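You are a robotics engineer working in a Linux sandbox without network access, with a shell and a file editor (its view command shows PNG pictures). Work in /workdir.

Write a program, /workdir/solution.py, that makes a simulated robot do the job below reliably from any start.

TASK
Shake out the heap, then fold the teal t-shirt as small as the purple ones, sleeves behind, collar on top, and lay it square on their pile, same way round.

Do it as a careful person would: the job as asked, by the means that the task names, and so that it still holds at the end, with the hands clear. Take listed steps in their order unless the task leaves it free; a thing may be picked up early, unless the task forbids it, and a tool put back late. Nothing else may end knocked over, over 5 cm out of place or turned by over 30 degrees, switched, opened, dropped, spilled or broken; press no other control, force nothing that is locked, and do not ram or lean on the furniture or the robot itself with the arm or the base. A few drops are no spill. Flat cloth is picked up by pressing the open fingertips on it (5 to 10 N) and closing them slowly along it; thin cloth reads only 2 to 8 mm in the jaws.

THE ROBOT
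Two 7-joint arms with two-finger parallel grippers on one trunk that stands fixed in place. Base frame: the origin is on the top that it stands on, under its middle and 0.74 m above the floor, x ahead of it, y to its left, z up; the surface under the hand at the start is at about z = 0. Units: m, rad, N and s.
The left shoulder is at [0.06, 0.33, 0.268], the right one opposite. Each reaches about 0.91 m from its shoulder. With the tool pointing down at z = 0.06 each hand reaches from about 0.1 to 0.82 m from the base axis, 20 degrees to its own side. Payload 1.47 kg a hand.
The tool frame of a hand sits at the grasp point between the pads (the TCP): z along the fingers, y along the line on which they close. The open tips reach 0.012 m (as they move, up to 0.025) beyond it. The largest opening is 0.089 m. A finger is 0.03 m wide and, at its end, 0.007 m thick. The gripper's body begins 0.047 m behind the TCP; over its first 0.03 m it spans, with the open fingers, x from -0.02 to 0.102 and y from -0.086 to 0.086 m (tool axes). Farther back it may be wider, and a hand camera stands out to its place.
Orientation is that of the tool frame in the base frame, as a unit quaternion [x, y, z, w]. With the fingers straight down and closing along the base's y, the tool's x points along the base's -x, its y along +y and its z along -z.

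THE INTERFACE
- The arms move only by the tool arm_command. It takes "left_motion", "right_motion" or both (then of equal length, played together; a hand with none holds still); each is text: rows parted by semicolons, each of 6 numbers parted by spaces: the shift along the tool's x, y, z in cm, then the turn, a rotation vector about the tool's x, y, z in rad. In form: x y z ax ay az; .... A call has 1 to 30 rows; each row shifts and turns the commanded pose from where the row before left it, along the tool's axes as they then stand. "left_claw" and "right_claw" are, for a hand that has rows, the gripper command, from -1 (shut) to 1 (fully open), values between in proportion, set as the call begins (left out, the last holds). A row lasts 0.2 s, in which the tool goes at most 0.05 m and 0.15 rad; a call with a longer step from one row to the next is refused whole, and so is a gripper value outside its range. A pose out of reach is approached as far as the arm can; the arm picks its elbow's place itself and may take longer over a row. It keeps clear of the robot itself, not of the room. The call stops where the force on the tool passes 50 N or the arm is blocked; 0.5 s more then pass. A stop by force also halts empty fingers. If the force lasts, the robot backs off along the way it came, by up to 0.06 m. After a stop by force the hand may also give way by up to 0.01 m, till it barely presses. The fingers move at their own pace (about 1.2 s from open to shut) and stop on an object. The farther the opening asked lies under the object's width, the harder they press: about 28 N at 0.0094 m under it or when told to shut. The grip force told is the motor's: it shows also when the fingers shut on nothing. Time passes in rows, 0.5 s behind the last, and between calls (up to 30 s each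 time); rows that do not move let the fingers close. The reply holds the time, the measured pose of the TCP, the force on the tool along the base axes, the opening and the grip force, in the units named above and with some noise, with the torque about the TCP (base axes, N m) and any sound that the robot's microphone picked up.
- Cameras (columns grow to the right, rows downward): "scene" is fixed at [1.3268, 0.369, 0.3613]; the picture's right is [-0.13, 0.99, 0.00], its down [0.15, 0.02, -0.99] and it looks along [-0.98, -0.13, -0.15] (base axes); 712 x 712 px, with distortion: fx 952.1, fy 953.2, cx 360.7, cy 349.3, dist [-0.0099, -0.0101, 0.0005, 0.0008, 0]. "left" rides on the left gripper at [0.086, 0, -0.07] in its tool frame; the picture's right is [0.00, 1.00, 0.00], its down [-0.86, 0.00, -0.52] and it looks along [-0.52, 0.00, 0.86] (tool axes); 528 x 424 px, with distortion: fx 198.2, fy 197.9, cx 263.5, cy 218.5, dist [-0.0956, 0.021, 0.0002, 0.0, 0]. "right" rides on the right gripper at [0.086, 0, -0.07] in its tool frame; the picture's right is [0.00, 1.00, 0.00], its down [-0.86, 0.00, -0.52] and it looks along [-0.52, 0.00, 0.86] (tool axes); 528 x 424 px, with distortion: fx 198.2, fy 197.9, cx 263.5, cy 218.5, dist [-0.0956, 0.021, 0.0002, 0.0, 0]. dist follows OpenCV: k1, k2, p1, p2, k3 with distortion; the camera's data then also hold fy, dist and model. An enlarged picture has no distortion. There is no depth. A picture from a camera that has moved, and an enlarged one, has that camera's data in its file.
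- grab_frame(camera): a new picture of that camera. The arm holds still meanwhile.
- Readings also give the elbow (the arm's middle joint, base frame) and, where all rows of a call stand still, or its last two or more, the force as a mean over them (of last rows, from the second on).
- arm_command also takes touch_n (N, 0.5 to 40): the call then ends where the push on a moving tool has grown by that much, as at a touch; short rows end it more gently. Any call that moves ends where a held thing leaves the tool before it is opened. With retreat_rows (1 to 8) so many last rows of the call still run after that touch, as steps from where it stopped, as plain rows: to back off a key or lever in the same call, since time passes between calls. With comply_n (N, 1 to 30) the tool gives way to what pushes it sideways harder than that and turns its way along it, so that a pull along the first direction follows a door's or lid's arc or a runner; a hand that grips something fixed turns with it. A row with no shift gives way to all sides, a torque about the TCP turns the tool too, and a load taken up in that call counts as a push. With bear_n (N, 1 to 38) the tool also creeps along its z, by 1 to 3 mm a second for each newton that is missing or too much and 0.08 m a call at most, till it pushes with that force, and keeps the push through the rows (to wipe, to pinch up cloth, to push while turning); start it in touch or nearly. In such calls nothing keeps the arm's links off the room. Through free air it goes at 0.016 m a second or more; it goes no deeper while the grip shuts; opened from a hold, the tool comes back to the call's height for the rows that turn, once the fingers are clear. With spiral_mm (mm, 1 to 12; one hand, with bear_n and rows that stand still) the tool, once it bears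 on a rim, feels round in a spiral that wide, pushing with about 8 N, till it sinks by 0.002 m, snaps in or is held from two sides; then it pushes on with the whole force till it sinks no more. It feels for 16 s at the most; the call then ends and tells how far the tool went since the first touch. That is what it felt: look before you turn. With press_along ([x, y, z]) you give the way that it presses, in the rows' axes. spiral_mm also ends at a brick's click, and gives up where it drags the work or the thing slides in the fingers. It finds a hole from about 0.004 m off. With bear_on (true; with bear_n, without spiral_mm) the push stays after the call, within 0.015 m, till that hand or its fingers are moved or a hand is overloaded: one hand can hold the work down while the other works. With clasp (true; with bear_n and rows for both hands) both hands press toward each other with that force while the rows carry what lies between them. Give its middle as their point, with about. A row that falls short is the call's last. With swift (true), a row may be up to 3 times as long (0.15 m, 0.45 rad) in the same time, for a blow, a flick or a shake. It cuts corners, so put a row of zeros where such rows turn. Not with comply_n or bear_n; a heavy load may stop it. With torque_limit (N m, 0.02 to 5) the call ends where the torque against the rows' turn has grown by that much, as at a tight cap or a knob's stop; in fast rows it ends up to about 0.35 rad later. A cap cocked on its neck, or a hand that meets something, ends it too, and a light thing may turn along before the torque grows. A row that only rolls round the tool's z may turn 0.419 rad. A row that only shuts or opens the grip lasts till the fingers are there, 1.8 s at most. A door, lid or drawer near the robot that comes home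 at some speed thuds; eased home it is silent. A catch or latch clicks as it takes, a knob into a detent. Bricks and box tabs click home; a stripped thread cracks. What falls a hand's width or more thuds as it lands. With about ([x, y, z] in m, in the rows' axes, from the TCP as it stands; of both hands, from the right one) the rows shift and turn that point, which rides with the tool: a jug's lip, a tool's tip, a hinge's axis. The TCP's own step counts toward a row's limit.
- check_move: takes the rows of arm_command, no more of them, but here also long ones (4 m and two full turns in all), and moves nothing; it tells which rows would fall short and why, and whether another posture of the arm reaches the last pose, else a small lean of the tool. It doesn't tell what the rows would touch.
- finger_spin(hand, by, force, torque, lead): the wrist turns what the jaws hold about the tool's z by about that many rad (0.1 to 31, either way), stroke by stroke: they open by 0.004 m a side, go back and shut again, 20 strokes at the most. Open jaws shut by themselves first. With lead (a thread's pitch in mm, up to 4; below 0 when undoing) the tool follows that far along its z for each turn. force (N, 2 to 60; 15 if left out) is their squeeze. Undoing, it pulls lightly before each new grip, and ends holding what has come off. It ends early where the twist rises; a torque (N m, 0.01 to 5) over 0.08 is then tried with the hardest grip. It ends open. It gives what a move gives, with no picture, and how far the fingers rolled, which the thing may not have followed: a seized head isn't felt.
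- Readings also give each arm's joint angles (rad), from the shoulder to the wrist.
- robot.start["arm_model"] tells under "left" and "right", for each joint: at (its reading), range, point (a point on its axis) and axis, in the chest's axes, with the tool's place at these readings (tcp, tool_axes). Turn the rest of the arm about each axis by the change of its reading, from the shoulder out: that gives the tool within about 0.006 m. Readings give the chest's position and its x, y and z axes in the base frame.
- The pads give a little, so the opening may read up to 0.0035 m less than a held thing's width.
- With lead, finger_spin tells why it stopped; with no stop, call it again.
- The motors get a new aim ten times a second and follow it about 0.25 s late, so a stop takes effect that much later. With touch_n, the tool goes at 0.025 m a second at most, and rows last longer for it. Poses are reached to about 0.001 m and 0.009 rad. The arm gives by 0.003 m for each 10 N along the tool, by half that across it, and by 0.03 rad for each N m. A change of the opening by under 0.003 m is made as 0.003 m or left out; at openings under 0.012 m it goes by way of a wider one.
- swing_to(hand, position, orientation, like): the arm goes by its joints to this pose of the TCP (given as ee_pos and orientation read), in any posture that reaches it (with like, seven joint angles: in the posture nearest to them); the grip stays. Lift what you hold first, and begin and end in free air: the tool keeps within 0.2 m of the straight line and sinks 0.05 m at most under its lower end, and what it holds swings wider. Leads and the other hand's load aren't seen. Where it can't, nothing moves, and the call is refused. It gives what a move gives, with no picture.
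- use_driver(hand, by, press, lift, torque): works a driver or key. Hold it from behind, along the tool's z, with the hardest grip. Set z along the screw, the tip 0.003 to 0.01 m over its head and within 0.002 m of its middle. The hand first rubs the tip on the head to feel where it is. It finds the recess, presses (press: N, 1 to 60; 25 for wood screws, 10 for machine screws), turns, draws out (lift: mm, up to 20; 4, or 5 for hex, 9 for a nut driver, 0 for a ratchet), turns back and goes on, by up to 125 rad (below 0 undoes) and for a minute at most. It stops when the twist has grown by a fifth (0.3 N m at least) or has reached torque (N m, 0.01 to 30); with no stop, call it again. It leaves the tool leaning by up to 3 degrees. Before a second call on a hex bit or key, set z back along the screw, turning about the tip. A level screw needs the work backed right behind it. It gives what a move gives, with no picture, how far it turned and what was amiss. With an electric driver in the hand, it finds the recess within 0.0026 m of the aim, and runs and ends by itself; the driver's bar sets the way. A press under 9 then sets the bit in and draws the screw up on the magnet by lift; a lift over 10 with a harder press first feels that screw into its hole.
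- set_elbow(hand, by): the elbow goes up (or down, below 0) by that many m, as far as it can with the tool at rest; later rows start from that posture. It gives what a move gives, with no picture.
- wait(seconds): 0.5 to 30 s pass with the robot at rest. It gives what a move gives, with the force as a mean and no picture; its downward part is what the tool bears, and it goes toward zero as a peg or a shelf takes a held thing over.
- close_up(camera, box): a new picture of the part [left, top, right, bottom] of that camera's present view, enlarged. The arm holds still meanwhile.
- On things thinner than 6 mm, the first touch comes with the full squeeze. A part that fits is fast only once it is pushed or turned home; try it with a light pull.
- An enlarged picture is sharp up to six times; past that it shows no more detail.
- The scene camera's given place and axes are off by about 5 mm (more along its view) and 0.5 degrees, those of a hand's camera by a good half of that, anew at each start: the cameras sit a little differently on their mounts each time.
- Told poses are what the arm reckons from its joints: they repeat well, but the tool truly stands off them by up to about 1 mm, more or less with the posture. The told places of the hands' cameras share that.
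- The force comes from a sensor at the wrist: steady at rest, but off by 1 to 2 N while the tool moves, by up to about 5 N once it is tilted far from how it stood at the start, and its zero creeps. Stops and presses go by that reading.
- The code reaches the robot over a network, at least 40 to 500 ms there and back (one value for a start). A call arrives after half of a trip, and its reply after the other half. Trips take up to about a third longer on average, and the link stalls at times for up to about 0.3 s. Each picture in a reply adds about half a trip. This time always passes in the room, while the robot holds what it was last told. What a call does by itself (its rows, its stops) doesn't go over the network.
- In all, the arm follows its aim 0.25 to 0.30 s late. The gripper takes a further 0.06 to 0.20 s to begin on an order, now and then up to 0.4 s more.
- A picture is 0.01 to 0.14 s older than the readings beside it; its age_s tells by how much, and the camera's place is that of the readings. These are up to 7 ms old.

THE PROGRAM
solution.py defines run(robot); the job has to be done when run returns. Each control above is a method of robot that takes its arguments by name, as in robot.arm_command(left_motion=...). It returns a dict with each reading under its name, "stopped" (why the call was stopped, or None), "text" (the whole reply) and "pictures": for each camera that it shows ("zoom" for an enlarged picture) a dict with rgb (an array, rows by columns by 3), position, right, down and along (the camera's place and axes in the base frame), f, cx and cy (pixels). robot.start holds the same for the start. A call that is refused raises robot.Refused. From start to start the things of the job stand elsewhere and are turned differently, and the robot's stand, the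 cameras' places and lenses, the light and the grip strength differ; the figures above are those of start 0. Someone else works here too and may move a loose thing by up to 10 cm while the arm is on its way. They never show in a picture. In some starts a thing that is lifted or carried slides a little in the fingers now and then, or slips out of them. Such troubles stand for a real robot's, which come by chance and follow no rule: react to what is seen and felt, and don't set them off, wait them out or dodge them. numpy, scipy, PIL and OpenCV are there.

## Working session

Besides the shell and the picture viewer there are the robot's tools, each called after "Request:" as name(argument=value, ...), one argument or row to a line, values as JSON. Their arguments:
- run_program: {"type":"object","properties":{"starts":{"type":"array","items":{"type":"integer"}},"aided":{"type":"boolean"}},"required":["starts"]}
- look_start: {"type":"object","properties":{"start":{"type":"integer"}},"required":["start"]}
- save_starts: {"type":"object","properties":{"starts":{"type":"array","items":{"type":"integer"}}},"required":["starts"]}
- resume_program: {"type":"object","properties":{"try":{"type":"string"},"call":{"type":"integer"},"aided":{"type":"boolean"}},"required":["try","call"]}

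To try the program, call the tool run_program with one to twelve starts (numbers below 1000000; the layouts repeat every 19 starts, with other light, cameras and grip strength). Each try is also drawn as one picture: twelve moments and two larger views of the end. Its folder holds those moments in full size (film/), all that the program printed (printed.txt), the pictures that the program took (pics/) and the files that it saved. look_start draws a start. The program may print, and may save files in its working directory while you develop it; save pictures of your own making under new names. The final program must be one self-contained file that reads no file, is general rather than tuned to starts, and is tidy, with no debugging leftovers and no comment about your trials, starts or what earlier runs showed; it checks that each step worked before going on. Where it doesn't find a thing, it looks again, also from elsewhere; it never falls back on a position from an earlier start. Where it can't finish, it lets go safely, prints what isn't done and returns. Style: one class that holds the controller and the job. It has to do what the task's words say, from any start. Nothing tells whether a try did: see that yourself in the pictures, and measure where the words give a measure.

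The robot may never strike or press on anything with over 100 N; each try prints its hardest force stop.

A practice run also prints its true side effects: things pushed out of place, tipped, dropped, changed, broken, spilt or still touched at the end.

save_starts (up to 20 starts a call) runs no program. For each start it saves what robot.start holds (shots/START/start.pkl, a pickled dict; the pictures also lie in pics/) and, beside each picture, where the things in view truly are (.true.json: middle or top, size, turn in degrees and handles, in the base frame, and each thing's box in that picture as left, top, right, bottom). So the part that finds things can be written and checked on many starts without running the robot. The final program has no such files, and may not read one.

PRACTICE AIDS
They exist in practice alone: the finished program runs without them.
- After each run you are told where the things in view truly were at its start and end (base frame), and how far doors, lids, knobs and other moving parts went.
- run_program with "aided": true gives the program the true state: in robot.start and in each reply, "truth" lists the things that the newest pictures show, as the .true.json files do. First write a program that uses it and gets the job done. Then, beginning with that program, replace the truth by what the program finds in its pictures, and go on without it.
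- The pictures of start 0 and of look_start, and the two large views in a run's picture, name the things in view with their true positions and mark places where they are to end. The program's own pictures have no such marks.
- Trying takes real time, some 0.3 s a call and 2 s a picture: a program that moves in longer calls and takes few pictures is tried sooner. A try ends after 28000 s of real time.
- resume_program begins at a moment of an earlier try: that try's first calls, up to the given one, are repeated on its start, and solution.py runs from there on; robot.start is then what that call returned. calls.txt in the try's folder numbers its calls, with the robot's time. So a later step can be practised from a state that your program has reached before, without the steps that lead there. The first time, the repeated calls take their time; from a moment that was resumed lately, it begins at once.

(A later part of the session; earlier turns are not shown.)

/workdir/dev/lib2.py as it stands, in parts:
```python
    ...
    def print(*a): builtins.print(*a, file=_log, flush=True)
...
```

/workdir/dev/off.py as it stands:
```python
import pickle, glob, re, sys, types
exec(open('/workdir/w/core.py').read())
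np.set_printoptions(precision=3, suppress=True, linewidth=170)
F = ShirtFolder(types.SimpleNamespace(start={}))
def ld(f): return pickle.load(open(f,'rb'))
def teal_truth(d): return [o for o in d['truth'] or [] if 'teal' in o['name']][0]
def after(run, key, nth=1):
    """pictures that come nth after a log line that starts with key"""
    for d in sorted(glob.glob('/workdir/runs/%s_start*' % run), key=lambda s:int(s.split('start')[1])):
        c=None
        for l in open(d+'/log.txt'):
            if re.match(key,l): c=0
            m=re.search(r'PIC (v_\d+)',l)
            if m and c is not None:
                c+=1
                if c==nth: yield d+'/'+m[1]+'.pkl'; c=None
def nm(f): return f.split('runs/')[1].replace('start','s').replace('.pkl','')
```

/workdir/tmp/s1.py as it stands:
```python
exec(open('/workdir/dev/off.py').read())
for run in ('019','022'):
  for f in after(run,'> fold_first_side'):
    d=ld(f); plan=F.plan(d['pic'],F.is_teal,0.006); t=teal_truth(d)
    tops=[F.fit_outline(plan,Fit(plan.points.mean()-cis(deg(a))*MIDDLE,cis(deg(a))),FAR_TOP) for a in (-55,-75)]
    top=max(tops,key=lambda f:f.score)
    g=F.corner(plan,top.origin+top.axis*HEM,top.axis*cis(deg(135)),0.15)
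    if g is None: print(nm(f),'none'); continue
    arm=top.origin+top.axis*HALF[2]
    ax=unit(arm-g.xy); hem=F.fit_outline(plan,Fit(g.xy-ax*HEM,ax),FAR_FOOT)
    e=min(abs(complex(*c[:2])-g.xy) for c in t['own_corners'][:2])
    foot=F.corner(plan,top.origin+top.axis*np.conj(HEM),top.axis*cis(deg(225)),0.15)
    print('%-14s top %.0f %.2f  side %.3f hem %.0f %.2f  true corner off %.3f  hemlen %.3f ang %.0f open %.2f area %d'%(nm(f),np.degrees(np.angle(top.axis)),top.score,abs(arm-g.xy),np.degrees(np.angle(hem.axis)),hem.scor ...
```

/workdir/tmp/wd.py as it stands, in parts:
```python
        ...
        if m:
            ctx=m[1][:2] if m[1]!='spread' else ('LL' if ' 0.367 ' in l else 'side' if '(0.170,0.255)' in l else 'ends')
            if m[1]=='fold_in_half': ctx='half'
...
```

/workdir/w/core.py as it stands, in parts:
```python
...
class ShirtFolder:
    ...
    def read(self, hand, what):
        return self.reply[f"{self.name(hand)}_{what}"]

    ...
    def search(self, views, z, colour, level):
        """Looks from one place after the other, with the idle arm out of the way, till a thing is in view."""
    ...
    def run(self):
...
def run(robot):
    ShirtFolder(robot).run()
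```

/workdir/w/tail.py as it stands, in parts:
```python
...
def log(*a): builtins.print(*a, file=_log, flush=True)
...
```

```bash
cd /workdir; cat > tmp/s2.py <<'P'
import re,glob,subprocess
S={l.split()[0]:l for l in subprocess.run('python3 tmp/s1.py',shell=True,capture_output=True,text=True).stdout.split('\n') if l}
rows=[]
for d in sorted(glob.glob('runs/019_start*')+glob.glob('runs/022_start*')):
    L=open(d+'/log.txt').read().split('\n')
    for i,l in enumerate(L):
        if l.startswith('> spread') and '(0.170,0.255)' in l:
            v=[re.search(r'PIC (v_\d+)',k)[1] for k in L[i:i+45] if 'PIC' in k][:1]
            c=[k for k in L[:i] if k.startswith('= fit_creased')][-1]
            k=d[5:].replace('start','s')+'/'+v[0]
            if k in S: rows.append((float(re.search(r'\} (\S+)',l)[1]),k,re.search(r'th=\S+ n=\S+ off=\S+',c)[0],re.findall(r'G\((\S+ in\S+?)\)',l),re.findall(r' (y-?\d+) ',L[i+1]),' '.join(S[k].split()[1:6])))
for r in sorted(rows): print(*r)
P
python3 tmp/s2.py
```

```text
0.251 022_s14/v_07 th=-135 n=-12 off=0.125 ['(0.424,0.246) in124', '(0.533,0.474) in135'] ['y34', 'y45'] top -56 0.98 side 0.207
0.274 019_s0/v_05 th=-154 n=3 off=0.111 ['(0.294,0.295) in90', '(0.518,0.475) in116'] ['y0', 'y26'] top -60 0.95 side 0.266
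0.274 019_s0/v_12 th=-156 n=2 off=0.122 ['(0.308,0.298) in85', '(0.537,0.480) in114'] ['y-5', 'y24'] top -78 0.83 side 0.268
0.274 022_s15/v_25 th=-157 n=1 off=0.124 ['(0.295,0.297) in93', '(0.527,0.486) in113'] ['y3', 'y23'] top -61 0.98 side 0.166
0.274 022_s16/v_13 th=-137 n=-10 off=0.109 ['(0.374,0.233) in120', '(0.529,0.487) in133'] ['y30', 'y43'] top -57 0.98 side 0.254
0.274 022_s4/v_06 th=-151 n=-1 off=0.111 ['(0.296,0.287) in76', '(0.522,0.493) in119'] ['y-14', 'y29'] top -60 0.98 side 0.205
0.274 022_s6/v_05 th=-152 n=-2 off=0.106 ['(0.306,0.280) in85', '(0.525,0.482) in118'] ['y-5', 'y28'] top -60 0.95 side 0.171
0.298 019_s10/v_04 th=-161 n=8 off=0.083 ['(0.345,0.293) in131', '(0.519,0.415) in109'] ['y41', 'y19'] top -62 0.98 side 0.221
0.298 019_s11/v_05 th=-154 n=-6 off=0.126 ['(0.277,0.301) in96', '(0.531,0.497) in116'] ['y6', 'y26'] top -63 0.98 side 0.269
0.298 019_s11/v_14 th=-34 n=-119 off=0.022 ['(0.403,0.357) in162', '(0.378,0.651) in-90'] ['y72', 'y-0'] top -93 0.71 side 0.166
0.298 019_s13/v_04 th=-150 n=-3 off=0.103 ['(0.298,0.291) in88', '(0.537,0.510) in120'] ['y-2', 'y30'] top -65 0.83 side 0.197
0.298 019_s2/v_05 th=-159 n=3 off=0.091 ['(0.294,0.288) in116', '(0.518,0.449) in111'] ['y26', 'y21'] none
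0.298 019_s2/v_10 th=-156 n=1 off=0.099 ['(0.291,0.299) in109', '(0.520,0.467) in114'] ['y19', 'y24'] top -87 0.78 side 0.222
0.298 019_s3/v_05 th=-157 n=2 off=0.096 ['(0.293,0.283) in97', '(0.527,0.461) in113'] ['y7', 'y23'] top -82 0.83 side 0.210
0.298 019_s5/v_09 th=-158 n=2 off=0.108 ['(0.292,0.296) in103', '(0.527,0.473) in112'] ['y13', 'y22'] top -61 0.98 side 0.256
0.298 019_s6/v_04 th=-150 n=-3 off=0.091 ['(0.296,0.285) in91', '(0.521,0.500) in120'] ['y1', 'y30'] top -65 0.98 side 0.260
0.298 019_s8/v_09 th=-153 n=-1 off=0.097 ['(0.297,0.290) in103', '(0.513,0.495) in117'] ['y13', 'y27'] top -63 0.98 side 0.264
0.298 019_s9/v_05 th=-95 n=-58 off=0.022 ['(0.452,0.360) in164', '(0.393,0.663) in175'] ['y74', 'y85'] top -60 1.00 side 0.184
0.298 019_s9/v_18 th=-150 n=-2 off=0.099 ['(0.298,0.294) in102', '(0.523,0.512) in120'] ['y12', 'y30'] top -61 0.88 side 0.172
0.298 022_s1/v_08 th=-156 n=-5 off=0.118 ['(0.271,0.291) in104', '(0.519,0.483) in114'] ['y14', 'y24'] top -63 0.98 side 0.267
0.298 022_s1/v_16 th=-98 n=-54 off=0.012 ['(0.438,0.349) in161', '(0.393,0.656) in172'] ['y71', 'y82'] top -60 0.98 side 0.134
0.298 022_s1/v_24 th=-154 n=-1 off=0.098 ['(0.294,0.298) in96', '(0.522,0.487) in116'] ['y6', 'y26'] top -85 0.83 side 0.231
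0.298 022_s12/v_05 th=-159 n=5 off=0.089 ['(0.296,0.288) in93', '(0.525,0.425) in111'] ['y3', 'y21'] top -86 0.80 side 0.260
0.298 022_s12/v_09 th=-151 n=-3 off=0.095 ['(0.302,0.288) in93', '(0.523,0.507) in119'] ['y3', 'y29'] top -64 0.98 side 0.223
0.298 022_s14/v_14 th=-153 n=1 off=0.115 ['(0.301,0.297) in112', '(0.526,0.506) in117'] ['y22', 'y27'] top -63 0.95 side 0.271
0.298 022_s14/v_20 th=-155 n=1 off=0.110 ['(0.297,0.288) in103', '(0.525,0.494) in115'] ['y13', 'y25'] top -62 0.98 side 0.213
0.298 022_s15/v_10 th=-153 n=-1 off=0.113 ['(0.293,0.293) in93', '(0.534,0.501) in117'] ['y3', 'y27'] top -60 0.95 side 0.185
0.298 022_s15/v_18 th=-153 n=0 off=0.103 ['(0.311,0.285) in99', '(0.532,0.496) in117'] ['y9', 'y27'] top -63 0.95 side 0.173
0.298 022_s16/v_06 th=-9 n=-145 off=0.021 ['(0.294,0.301) in103', '(0.403,0.609) in-165'] ['y13', 'y-75'] none
0.298 022_s18/v_05 th=-162 n=8 off=0.092 ['(0.300,0.290) in96', '(0.526,0.409) in108'] ['y6', 'y18'] top -85 0.76 side 0.278
0.298 022_s18/v_09 th=-4 n=-150 off=0.018 ['(0.285,0.294) in96', '(0.415,0.616) in-166'] ['y6', 'y-76'] top -58 0.90 side 0.239
0.298 022_s18/v_20 th=-153 n=-1 off=0.107 ['(0.296,0.292) in95', '(0.531,0.498) in117'] ['y5', 'y27'] top -63 0.93 side 0.185
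0.298 022_s2/v_06 th=-160 n=3 off=0.088 ['(0.294,0.294) in118', '(0.507,0.434) in110'] ['y28', 'y20'] top -87 0.78 side 0.262
0.298 022_s2/v_10 th=-6 n=-147 off=0.021 ['(0.299,0.302) in122', '(0.377,0.592) in-162'] ['y32', 'y-72'] top -110 0.63 side 0.188
0.298 022_s2/v_16 th=-156 n=0 off=0.102 ['(0.296,0.290) in95', '(0.524,0.490) in114'] ['y5', 'y24'] top -60 0.95 side 0.201
0.298 022_s4/v_11 th=-148 n=-5 off=0.086 ['(0.302,0.286) in96', '(0.506,0.524) in122'] ['y6', 'y32'] top -60 0.98 side 0.155
0.298 022_s4/v_16 th=-153 n=2 off=0.107 ['(0.303,0.288) in100', '(0.531,0.498) in117'] ['y10', 'y27'] top -58 0.98 side 0.208
0.298 022_s5/v_08 th=-157 n=-0 off=0.105 ['(0.283,0.286) in106', '(0.521,0.480) in113'] ['y16', 'y23'] top -58 0.98 side 0.261
0.298 022_s5/v_19 th=-147 n=-6 off=0.068 ['(0.293,0.296) in93', '(0.484,0.523) in123'] ['y3', 'y33'] top -60 0.98 side 0.264
0.298 022_s6/v_10 th=-1 n=-151 off=0.020 ['(0.285,0.305) in98', '(0.378,0.608) in-168'] ['y8', 'y-78'] top -59 0.98 side 0.265
0.298 022_s6/v_17 th=-153 n=0 off=0.096 ['(0.300,0.294) in102', '(0.510,0.495) in117'] ['y12', 'y27'] top -63 0.95 side 0.270
0.298 022_s8/v_05 th=-145 n=-7 off=0.080 ['(0.307,0.289) in93', '(0.507,0.528) in125'] ['y3', 'y35'] top -63 0.98 side 0.263
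0.298 022_s8/v_13 th=-23 n=-133 off=0.002 ['(0.375,0.287) in137', '(0.391,0.635) in-137'] ['y47', 'y-47'] top -85 0.59 side 0.166
0.298 022_s8/v_19 th=-154 n=0 off=0.095 ['(0.296,0.296) in100', '(0.515,0.489) in116'] ['y10', 'y26'] top -64 0.95 side 0.261
0.298 022_s9/v_06 th=-108 n=-45 off=0.007 ['(0.391,0.324) in151', '(0.401,0.626) in162'] ['y61', 'y72'] top -62 1.00 side 0.244
0.298 022_s9/v_15 th=-147 n=-7 off=0.068 ['(0.299,0.298) in105', '(0.489,0.525) in123'] ['y15', 'y33'] top -64 0.95 side 0.214
0.298 022_s9/v_20 th=-148 n=-2 off=0.096 ['(0.303,0.286) in87', '(0.527,0.510) in122'] ['y-3', 'y32'] top -66 0.98 side 0.266
```

```bash
cd /workdir && cat w/a_head.py w/b_move.py
```

```text
"""Shakes out a t-shirt, folds it and lays it on the pile of folded ones.

Points on the table are complex numbers x + iy. Points of the shirt are complex too:
the real part runs from the hem to the collar, the imaginary part across.
"""
from collections import namedtuple
from contextlib import suppress

import cv2
import numpy as np
from scipy.ndimage import binary_fill_holes, map_coordinates
from scipy.optimize import minimize
from scipy.spatial.transform import Rotation

# A hand: place, height, the side its camera stands on, and where the fingers lean to (rad).
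Pose = namedtuple("Pose", "xy z yaw lean", defaults=(0j,))
# A picture redrawn from straight above, and the mask of one thing in it.
Plan = namedtuple("Plan", "rgb mask seen points")
# The shirt's pattern laid on the table; what lies beyond the crease is turned over.
Fit = namedtuple("Fit", "origin axis normal offset score", defaults=(1, 1, 0))
# A place on the shirt's edge, and the way from there into the cloth.
Grip = namedtuple("Grip", "xy inward")
# A folded shirt: its middle, the way from its collar to its crease, its length + i width, and where its print lies.
Packet = namedtuple("Packet", "middle way size picture")

MAIN, AID = 0, 1                    # the arm on the side of the free table, and the other one
BASE = (0.06 + 0.33j, 0.06 - 0.33j)
SHOULDER_Z, WRIST, ARM = 0.268, 0.247, 0.635
MAX_OPENING = 0.089
PINCH = 0.036                       # opening with which an edge is taken
EMPTY = 0.0007                      # shut fingers that read less hold nothing
TOUCH_Z = 0.033                     # the fingertips are just clear of flat cloth
FAR = 0.85                          # farthest pinch from an arm's base

PARK = (Pose(0.25 + 0.75j, 0.35, 1.1), Pose(0.4 - 0.1j, 0.35, 0.6))
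APART = (-8, 12)                    # degrees by which hands that work side by side lean apart
VIEWS = ((MAIN, 0.32 + 0.5j), (AID, 0.35 + 0.03j), (MAIN, 0.12 + 0.75j), (AID, 0.38 - 0.35j))
PILE_Z = 0.051
BOARD = 0.155 + 0.135j              # half the board's length and width
WIDTH = 0.174
PATIENCE = 600                      # seconds after which no new attempt is begun

CELL, CORNER, CELLS = 0.002, -0.3 - 0.6j, (560, 850)

HALF = np.array([0, 0.158j, 0.25 + 0.158j, 0.222 + 0.195j, 0.31 + 0.246j, 0.365 + 0.16j, 0.43 + 0.053j,
                 0.414 + 0.03j, 0.41])
PATTERN = np.r_[HALF, HALF[-2:0:-1].conj()]
OUTLINE = np.concatenate([np.linspace(a, b, int(abs(b - a) / 0.015) + 1, endpoint=False)
                          for a, b in zip(PATTERN, np.roll(PATTERN, -1))])
MIDDLE = 0.215
HEM, _, CUFF, TIP, SEAM, NECK = HALF[1:7]
SHOULDER = SEAM + (NECK - SEAM) * 0.47
FAR_TOP = OUTLINE[(OUTLINE.real > 0.2) & (OUTLINE.imag > -0.06)]
FAR_FOOT = OUTLINE[(OUTLINE.real < 0.1) & (OUTLINE.imag > 0.04)]


def cis(angle):
    return np.exp(1j * angle)


def deg(angle):
    return np.radians(angle)


def unit(z):
    return z / max(abs(z), 1e-9)


def along(z, direction):
    return (z * np.conj(direction)).real


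def on_side(point, side):
    return complex(point.real, side * point.imag)


def wrap(angle, period=2 * np.pi):
    return (angle + period / 2) % period - period / 2


class ShirtFolder:
    """The controller of both arms and the job that they do."""

    def __init__(self, robot):
        self.robot, self.reply = robot, robot.start
        self.side = 1               # -1 mirrors the world, so that the free table is always at +y
        self.creases = None
        self.holding = set()
        self.last = None            # what was last done to open the shirt
        self.dragged_to = None
        self.edge = 0.55
        self.pile = None

    # ---------------------------------------------------------------- moving

    def name(self, hand):
        return ("left", "right")[::self.side][hand]

    def read(self, hand, what):
        return self.reply[f"{self.name(hand)}_{what}"]

    def call(self, control, **arguments):
        self.reply = getattr(self.robot, control)(**arguments)
        if self.reply["stopped"]:
            raise RuntimeError(self.reply["stopped"])

    def tool(self, pose):
        """Position and rotation of the tool in the base frame."""
        tilt = Rotation.from_rotvec([self.side * pose.lean.imag, -pose.lean.real, 0])
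        return (np.array([pose.xy.real, self.side * pose.xy.imag, pose.z]),
                tilt * Rotation.from_euler("xz", [np.pi, self.side * pose.yaw]))

    def pose(self, hand):
        """The measured pose; the last joint tells which way round the wrist is wound."""
        x, y, z = self.read(hand, "ee_pos")
        rotation = Rotation.from_quat(self.read(hand, "orientation"))
        fingers = rotation.apply([0, 0, 1])
        lean = unit(complex(fingers[0], self.side * fingers[1])) * np.arccos(np.clip(-fingers[2], -1, 1))
        pose = Pose(complex(x, self.side * y), z, 0.0, lean)
        yaw = self.side * (self.tool(pose)[1].inv() * rotation).as_rotvec()[2] * -1
        wound = self.heading(hand, pose.xy) + (1, -1)[hand] * self.read(hand, "joint angles")[6]
        return pose._replace(yaw=wound + wrap(yaw - wound))

    @staticmethod
    def heading(hand, xy):
        return np.angle(xy - BASE[hand])

    @staticmethod
    def within_reach(hand, pose):
        """The pose, leaning out or in as much as the arm needs."""
        out, radius = unit(pose.xy - BASE[hand]), abs(pose.xy - BASE[hand])
        leans = pose.lean + out * np.arange(0, 1.4, 0.005) * (1 if radius > 0.4 else -0.4)
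        wrists = abs(out * (radius - 0.02) - WRIST * leans * np.sinc(abs(leans) / np.pi))
        fine = (np.hypot(wrists, pose.z + WRIST * np.cos(abs(leans)) - SHOULDER_Z) < ARM) & (wrists > 0.2)
        return pose._replace(lean=leans[np.argmax(fine) if fine.any() else -1])

    def rows(self, hand, poses):
        place, rotation = np.array(self.read(hand, "ee_pos")), Rotation.from_quat(self.read(hand, "orientation"))
        rows = []
        for target, turned in map(self.tool, poses):
            rows.append(np.r_[100 * rotation.inv().apply(target - place), (rotation.inv() * turned).as_rotvec()])
            place, rotation = target, turned
        return ";".join(" ".join(f"{value:.4f}" for value in row) for row in rows)

    def play(self, paths, opening=None, **options):
        """Plays one pose a row, for one hand or both."""
        for first in range(0, len(next(iter(paths.values()))), 30):
            arguments = {f"{self.name(h)}_motion": self.rows(h, path[first:first + 30]) for h, path in paths.items()}
            if opening is not None:
                arguments.update({f"{self.name(h)}_claw": 2 * opening / MAX_OPENING - 1 for h in paths})
            self.call("arm_command", **arguments, **options)
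        if any(self.read(h, "width") < EMPTY for h in self.holding):
            raise RuntimeError("the cloth slipped out of the fingers")

    def move(self, *stations, pace=0.045, opening=None):
        """Moves through stations, each a pose for every hand that moves, by at most pace a row."""
        last = {h: self.pose(h) for h in stations[0]}
        paths = {h: [] for h in last}
        for station in stations:
            for count in range(1, 200):
                parts = {h: [last[h]] + [self.within_reach(h, Pose(*(a + (b - a) * k / count for a, b in zip(last[h], station[h]))))
                                         for k in range(1, count + 1)] for h in last}
                if all(max(np.hypot(abs(b.xy - a.xy), b.z - a.z), np.hypot(b.yaw - a.yaw, abs(b.lean - a.lean)) / 3) <= pace
                       for part in parts.values() for a, b in zip(part, part[1:])):
                    break
            for h in last:
                paths[h] += parts[h][1:]
                last[h] = parts[h][-1]
        self.play(paths, opening, swift=pace > 0.045)
        for h, goal in last.items():
            if np.hypot(abs(self.pose(h).xy - goal.xy), self.pose(h).z - goal.z) > 0.025:
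                raise RuntimeError(f"the {self.name(h)} hand did not get there")

    def swing(self, hand, pose, elbow=0.0):
        """Brings an empty hand to a pose with the arm in a plain posture, the elbow turned outward by elbow."""
        position, rotation = self.tool(self.within_reach(hand, pose))
        heading, sign = self.heading(hand, pose.xy), (1, -1)[hand]
        like = [elbow - sign * heading, -0.5, -elbow, 2.1, 0, 1.3, sign * (pose.yaw - heading)]
        arguments = dict(hand=self.name(hand), position=position.tolist(), orientation=rotation.as_quat().tolist(),
                         like=[float(q) for q in like])
        try:
            self.call("swing_to", **arguments)
        except self.robot.Refused:
            here = self.pose(hand)
            self.move({hand: here._replace(z=here.z + (0.06 if here.z < 0.3 else -0.06))})
            self.call("swing_to", **arguments)

    def pinch_pose(self, hand, xy, inward, spin=0.0):
        """The pose for taking an edge: the jaws are level and close along inward, if the arm can reach so."""
        heading = self.heading(hand, xy)
        spin += wrap(np.angle(inward) + np.pi / 2 - heading - spin, np.pi)
        lean = self.within_reach(hand, Pose(xy, TOUCH_Z, 0)).lean
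        if abs(lean) > 0.15:
            spin = np.clip(wrap(spin, np.pi), -0.5, 0.5)
        camera = cis(heading + spin)
        return Pose(xy + 0.012 * inward * abs(along(inward, camera)), TOUCH_Z, heading + spin,
                    camera * along(lean, camera) / max(np.cos(spin) ** 2, 0.25))

    def nip(self, hand, inward, opening):
        """Presses the inner finger on an edge and brings the outer one to it; tells whether they hold cloth."""
        down = Rotation.from_quat(self.read(hand, "orientation")).inv().apply([0, 0, -1]).tolist()
        for _ in range(6):
            before = self.pose(hand)
            self.play({hand: [before] * 3}, bear_n=7, press_along=down)
            pose = self.pose(hand)
            if before.z - pose.z < 0.01:
                break
        shift = 1j * cis(pose.yaw) * along(inward, 1j * cis(pose.yaw)) * opening / 2
        self.play({hand: [pose._replace(xy=pose.xy + k * shift) for k in (0.35, 0.7, 1, 1, 1)]}, 0,
                  bear_n=7, press_along=down)
        return self.read(hand, "width") > EMPTY

    def pinch(self, spots, opening=PINCH, elbow=0.0):
        """Takes edges, given for each hand as a pose and the way into the cloth; a miss is tried again deeper."""
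        for h, (pose, _) in sorted(spots.items()):
            self.swing(h, pose._replace(xy=pose.xy - 0.1 * pose.lean, z=pose.z + 0.1), elbow * (h == MAIN))
        self.move({h: pose for h, (pose, _) in spots.items()}, pace=0.03, opening=opening)
        for h, (pose, inward) in spots.items():
            for deeper in (0.011, 0.024, None):
                if self.nip(h, inward, opening):
                    self.holding.add(h)
                    break
                self.play({h: [self.pose(h)]}, opening)
                if deeper is None:
                    raise RuntimeError("the fingers did not catch the cloth")
                again = pose._replace(xy=pose.xy + deeper * inward)
                self.move({h: self.pose(h)._replace(z=pose.z + 0.05)})
                self.move({h: again._replace(z=pose.z + 0.05)}, {h: again}, pace=0.02)

    def release(self, outward):
        """Lets go; each hand leaves outward, so that its inner finger lays the pinched edge flat."""
        poses = {h: self.pose(h) for h in outward}
        self.holding -= set(outward)
        self.play({h: [pose] for h, pose in poses.items()}, 0.025)
        self.move({h: p._replace(xy=p.xy + outward[h], z=p.z + 0.004) for h, p in poses.items()},
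                  {h: p._replace(xy=p.xy + outward[h] - 0.05 * p.lean, z=p.z + 0.09) for h, p in poses.items()})

    def shake(self):
        poses = {h: self.pose(h) for h in self.holding}
        swings = ((0.05, -0.02), (-0.05, -0.02), (0.05, -0.02), (-0.05, -0.02), (0, 0))
        self.play({h: [p._replace(xy=p.xy + dx, z=p.z + dz) for dx, dz in swings] for h, p in poses.items()}, swift=True)
```

```bash
cd /workdir && cat w/c_see.py
```

```text
    # ---------------------------------------------------------------- seeing

    @staticmethod
    def is_teal(rgb):
        r, g, b = np.moveaxis(cv2.GaussianBlur(rgb, (0, 0), 0.8) + 4.0, -1, 0)
        return (g > 1.25 * r) & (b > 1.15 * r) & (b < 1.3 * g) & (g > 20)

    def plan(self, picture, colour, z):
        """Redraws a picture on the level z and finds the largest thing of a colour."""
        i, j = np.indices(CELLS, np.float32)
        ray = np.stack([CORNER.real + CELL * i, self.side * (CORNER.imag + CELL * j), np.full(CELLS, z)], -1)
        x, y, depth = ((ray - picture["position"]) @ np.array([picture[k] for k in ("right", "down", "along")]).T).T
        x, y = (x / np.maximum(depth, 1e-3)).T, (y / np.maximum(depth, 1e-3)).T
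        square = x * x + y * y
        k1, k2 = picture["dist"][:2] if picture.get("dist") is not None else (0, 0)
        bend = 1 + square * (k1 + square * k2)
        u = picture["cx"] + picture["f"] * x * bend
        v = picture["cy"] + picture.get("fy", picture["f"]) * y * bend
        rows, columns = picture["rgb"].shape[:2]
        seen = (square < 5) & (u >= 0) & (u <= columns - 1) & (v >= 0) & (v <= rows - 1)
        u, v = (np.where(seen, w, -9).astype(np.float32) for w in (u, v))
        rgb = cv2.remap(picture["rgb"], u, v, cv2.INTER_LINEAR)
        mask = cv2.morphologyEx(colour(rgb).astype(np.uint8), cv2.MORPH_OPEN, np.ones((3, 3)))
        count, labels, stats, _ = cv2.connectedComponentsWithStats(
            cv2.morphologyEx(mask, cv2.MORPH_CLOSE, np.ones((7, 7))))
        mask = binary_fill_holes(labels == 1 + np.argmax(stats[1:, 4])) if count > 1 else mask > 0
        return Plan(rgb, mask, seen, CORNER + CELL * (np.argwhere(mask) @ [1, 1j]))

    @staticmethod
    def draw(polygons, corner, cell, shape):
        """The mask that these polygons cover."""
        image = np.zeros(shape, np.uint8)
        for polygon in polygons:
            z = (polygon - corner) / cell * 16
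            cv2.fillPoly(image, [np.rint(np.c_[z.imag, z.real]).astype(np.int32)], 1, shift=4)
        return image > 0

    @staticmethod
    def layers(fit):
        """The outlines of the part before the crease and of the part turned over."""
        beyond = along(OUTLINE - MIDDLE, fit.normal) - fit.offset
        over = np.maximum(beyond, 0)
        parts = [OUTLINE - over * fit.normal, OUTLINE - (beyond + over) * fit.normal]
        return [fit.origin + fit.axis * part for part in parts[:1 + (over.max() > 0)]]

    def refine(self, plan, fit):
        """Shifts and turns the pattern, and its crease, till it covers the shirt best."""
        low = np.maximum(np.argwhere(plan.mask).min(0) - 30, 0)
        high = np.argwhere(plan.mask).max(0) + 30
        mask = plan.mask[low[0]:high[0], low[1]:high[1]]
        corner, middle = CORNER + CELL * complex(*low), fit.origin + fit.axis * MIDDLE

        def varied(step):
            x, y, turn, swivel, shift = step
            axis = fit.axis * cis(0.06 * turn)
            return Fit(middle + 0.012 * complex(x, y) - axis * MIDDLE, axis, fit.normal * cis(0.06 * swivel),
                       fit.offset + 0.012 * shift, 0)

        def miss(step):
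            drawn = self.draw(self.layers(varied(step)), corner, CELL, mask.shape)
            return np.count_nonzero(drawn ^ mask) / np.count_nonzero(drawn | mask)

        best = minimize(miss, np.zeros(5), method="Nelder-Mead",
                        options=dict(initial_simplex=np.eye(6, 5, -1), xatol=0.05, fatol=1e-3, maxfev=200))
        return varied(best.x)._replace(score=1 - best.fun)

    def fit_outline(self, plan, fit, outline):
        """Shifts and turns the pattern till most of these points of it lie on the shirt's edge."""
        mask = plan.mask.astype(np.uint8)
        distance = CELL * sum(cv2.distanceTransform(m, cv2.DIST_L2, 5) for m in (mask, 1 - mask)) - CELL / 2
        centre = outline.mean()

        def varied(step):
            axis = fit.axis * cis(0.05 * step[2])
            return fit._replace(origin=fit.origin + (fit.axis - axis) * centre + 0.01 * complex(*step[:2]), axis=axis)

        def misses(step):
            cells = (varied(step).origin + varied(step).axis * outline - CORNER) / CELL
            miss = map_coordinates(distance, [cells.real, cells.imag], order=1, mode="nearest")
            return np.where(self.inside(CORNER + CELL * cells) < 0, np.minimum(miss, 0.01), miss)

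        best = np.zeros(3)
        for scale in (0.03, 0.012, 0.005):
            best = minimize(lambda step: np.log1p((misses(step) / scale) ** 2).sum(), best, method="Nelder-Mead",
                            options=dict(initial_simplex=best + np.eye(4, 3, -1), xatol=0.02, fatol=0.01)).x
        return varied(best)._replace(score=np.mean(misses(best) < 0.012))

    def fit_creased(self, plan):
        """Where the pattern, folded once along a long side of the shirt's outline, covers it best."""
        cell, corner, shape = 0.008, -0.52 - 0.32j, (70, 80)
        grid = corner + cell * (np.moveaxis(np.indices(shape), 0, -1) @ [1, 1j])
        if self.creases is None:
            fits, masks = [], []
            for normal in cis(deg(np.arange(0, 360, 6))):
                for offset in np.arange(0, along(OUTLINE - MIDDLE, normal).max(), 0.02):
                    fit = Fit(-offset - MIDDLE / normal, 1 / normal, normal, offset, 0)
                    centre = grid[self.draw(self.layers(fit), corner, cell, shape)].mean()
                    fits.append(fit._replace(origin=fit.origin - 1j * centre.imag))
                    masks.append(self.draw(self.layers(fits[-1]), corner, cell, shape).ravel())
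            self.creases = fits, np.array(masks, np.float32)
        fits, masks = self.creases
        hull = cv2.convexHull(np.c_[plan.points.real, plan.points.imag].astype(np.float32))
        hull = cv2.approxPolyDP(hull, 0.015, True)[:, 0] @ [1, 1j]
        centre, found = plan.points.mean(), []
        for a, b in zip(hull, np.roll(hull, 1)):
            if abs(b - a) < 0.12:
                continue
            outward = unit(b - a) * 1j * np.sign(along(a - centre, (b - a) * 1j))
            foot = centre + outward * (along(a - centre, outward) - 0.006)
            mask = self.lookup(plan.mask, foot + outward * grid).ravel().astype(np.float32)
            both = masks @ mask
            scores = both / (masks.sum(1) + mask.sum() - both)
            for k in np.argsort(-scores)[:2]:
                found.append(fits[k]._replace(origin=foot + outward * fits[k].origin, axis=outward * fits[k].axis,
                                              score=scores[k]))
        found = [self.refine(plan, fit) for fit in sorted(found, key=lambda f: -f.score)[:3]]
        return max(found, key=lambda f: f.score, default=Fit(centre, 1))

    @staticmethod
    def lookup(image, points):
        """The cells of a plan at these points."""
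        z = (np.asarray(points) - CORNER) / CELL
        return image[np.clip(np.rint(z.real), 0, CELLS[0] - 1).astype(int),
                     np.clip(np.rint(z.imag), 0, CELLS[1] - 1).astype(int)]

    def shows_print(self, plan):
        """Whether the picture printed on the shirt's front is in view."""
        inner = cv2.erode(plan.mask.astype(np.uint8), np.ones((9, 9))) > 0
        red = plan.rgb[..., 0].astype(float)
        return np.count_nonzero(inner & ~self.is_teal(plan.rgb) & (red > 1.5 * np.median(red[plan.mask])))

    @staticmethod
    def is_purple(rgb):
        r, g, b = np.moveaxis(cv2.GaussianBlur(rgb, (0, 0), 0.8) + 4.0, -1, 0)
        return (r > 1.15 * g) & (b > 1.15 * g) & (b > 0.8 * r)

    def look_from(self, hand, xy, z, colour, level):
        """A plan of the table round xy, taken by this hand from the height z."""
        heading = self.heading(hand, xy)
        self.swing(hand, Pose(xy, z, heading, deg(12) * cis(heading)), 0.3 * (hand == MAIN))
        if self.read(hand, "width") < 0.08:
            self.play({hand: [self.pose(hand)]}, MAX_OPENING)
        picture = self.robot.close_up(camera=self.name(hand), box=[70, 0, 460, 313])["pictures"]["zoom"]
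        return self.plan(picture, colour, level)

    def search(self, views, z, colour, level):
        """Looks from one place after the other, with the idle arm out of the way, till a thing is in view."""
        for hand, xy in views:
            if abs(self.pose(1 - hand).xy - PARK[1 - hand].xy) > 0.02:
                self.swing(1 - hand, PARK[1 - hand])
            plan = self.look_from(hand, xy, z, colour, level)
            if np.count_nonzero(self.inside(plan.points) > 0.02) > 2000:
                return plan
        raise RuntimeError("a shirt is nowhere in view")

    def look(self):
        """A plan of the teal shirt on the table."""
        return self.search(VIEWS, 0.45, self.is_teal, 0.006)

    def look_on_pile(self):
        """A plan of the teal shirt on the pile."""
        return self.search([(AID, self.pile.middle), *VIEWS], 0.34, self.is_teal, PILE_Z + 0.006)

    def packet(self, plan, colour):
        """Measures a folded shirt; its print lies toward the crease."""
        middle, size, angle = cv2.minAreaRect(np.c_[plan.points.real, plan.points.imag].astype(np.float32))
        middle, way = complex(*middle), cis(deg(angle + 90 * (size[1] > size[0])))
        inner = np.add.outer(np.linspace(-0.4, 0.4, 60) * max(size), np.linspace(-0.38j, 0.38j, 50) * min(size))
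        printed = inner[~self.lookup(colour(plan.rgb), middle + way * inner)]
        picture = printed.mean() if len(printed) > 30 else 0j
        turn = -1 if picture.real < 0 else 1
        return Packet(middle, turn * way, complex(max(size), min(size)), turn * picture)

    def find_pile(self):
        """Measures the purple shirts from right above them."""
        xy = self.pile.middle if self.pile else VIEWS[1][1]
        for _ in range(3):
            plan = self.search([(AID, xy), *VIEWS], 0.34, self.is_purple, PILE_Z - 0.008)
            pile = self.packet(plan, self.is_purple)
            self.pile = pile._replace(middle=pile.middle - 0.004 * pile.way, size=pile.size + 0.016 + 0.012j)
            xy, before = self.pile.middle, xy
            if abs(xy - before) < 0.06 and self.pile.picture:
                return
        raise RuntimeError("the pile is not plain to see")

    def inside(self, xy):
        """How far these points lie from the table's edge."""
        return self.edge - np.real(xy)

    def beside_board(self, xy):
        """How far these points lie from the board that bears the pile."""
        local = (xy - self.pile.middle) / self.pile.way
        return np.maximum(abs(local.real) - BOARD.real, abs(local.imag) - BOARD.imag)

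    def corner(self, plan, guess, outward, within=0.05):
        """The shirt's outermost point near a guess, or None."""
        points = plan.points[self.inside(plan.points) > 0.005]
        near = points[abs(points - guess) < within]
        if not len(near):
            return None
        out = along(near, outward)
        tip = near[out > out.max() - 0.003].mean()
        return Grip(tip, unit(points[abs(points - tip) < 0.04].mean() - tip))

    def far_end(self, plan, origin):
        """The corner that lies farthest from origin."""
        end = plan.points[np.argmax(abs(plan.points - origin) * (self.inside(plan.points) > 0.005))]
        return self.corner(plan, end, unit(end - origin), 0.1)

    @staticmethod
    def covered(fit, point):
        """Whether the crease puts another part of the shirt over or under this point of it."""
        beyond = along(point - MIDDLE, fit.normal) - fit.offset
        image = point - 2 * beyond * fit.normal
        outline = np.c_[PATTERN.real, PATTERN.imag].astype(np.float32)
        return abs(beyond) > 0.045 and cv2.pointPolygonTest(outline, (image.real, image.imag), True) > -0.01

    def free_corner(self, plan, fit, point):
        """Where a hem corner or sleeve tip lies, or None if other cloth lies over or under it."""
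        outward = unit(on_side(-1 + 1j if point.real < MIDDLE else 0.25 + 1j, np.sign(point.imag)))
        beyond = along(point - MIDDLE, fit.normal) - fit.offset
        if self.covered(fit, point):
            return None
        if abs(beyond) <= 0.045:
            outward = unit(outward - along(outward, fit.normal) * fit.normal)
        elif beyond > 0:
            outward -= 2 * along(outward, fit.normal) * fit.normal
        return self.corner(plan, fit.origin + fit.axis * (point - 2 * max(beyond, 0) * fit.normal), fit.axis * outward)

    def border(self, plan, start, outward, within=0.3):
        """The shirt's last point on the way outward from start."""
        way = start + outward * np.arange(0, within, CELL / 2)
        covered = way[self.lookup(plan.mask, way)]
        return covered[-1] if len(covered) else start

    def edge_grip(self, plan, fit, point, outward):
        """The shirt's edge where the pattern has it at this point."""
        xy = self.border(plan, fit.origin + fit.axis * (point - 0.06 * outward), fit.axis * outward, 0.1)
        return Grip(xy, -fit.axis * outward)
```

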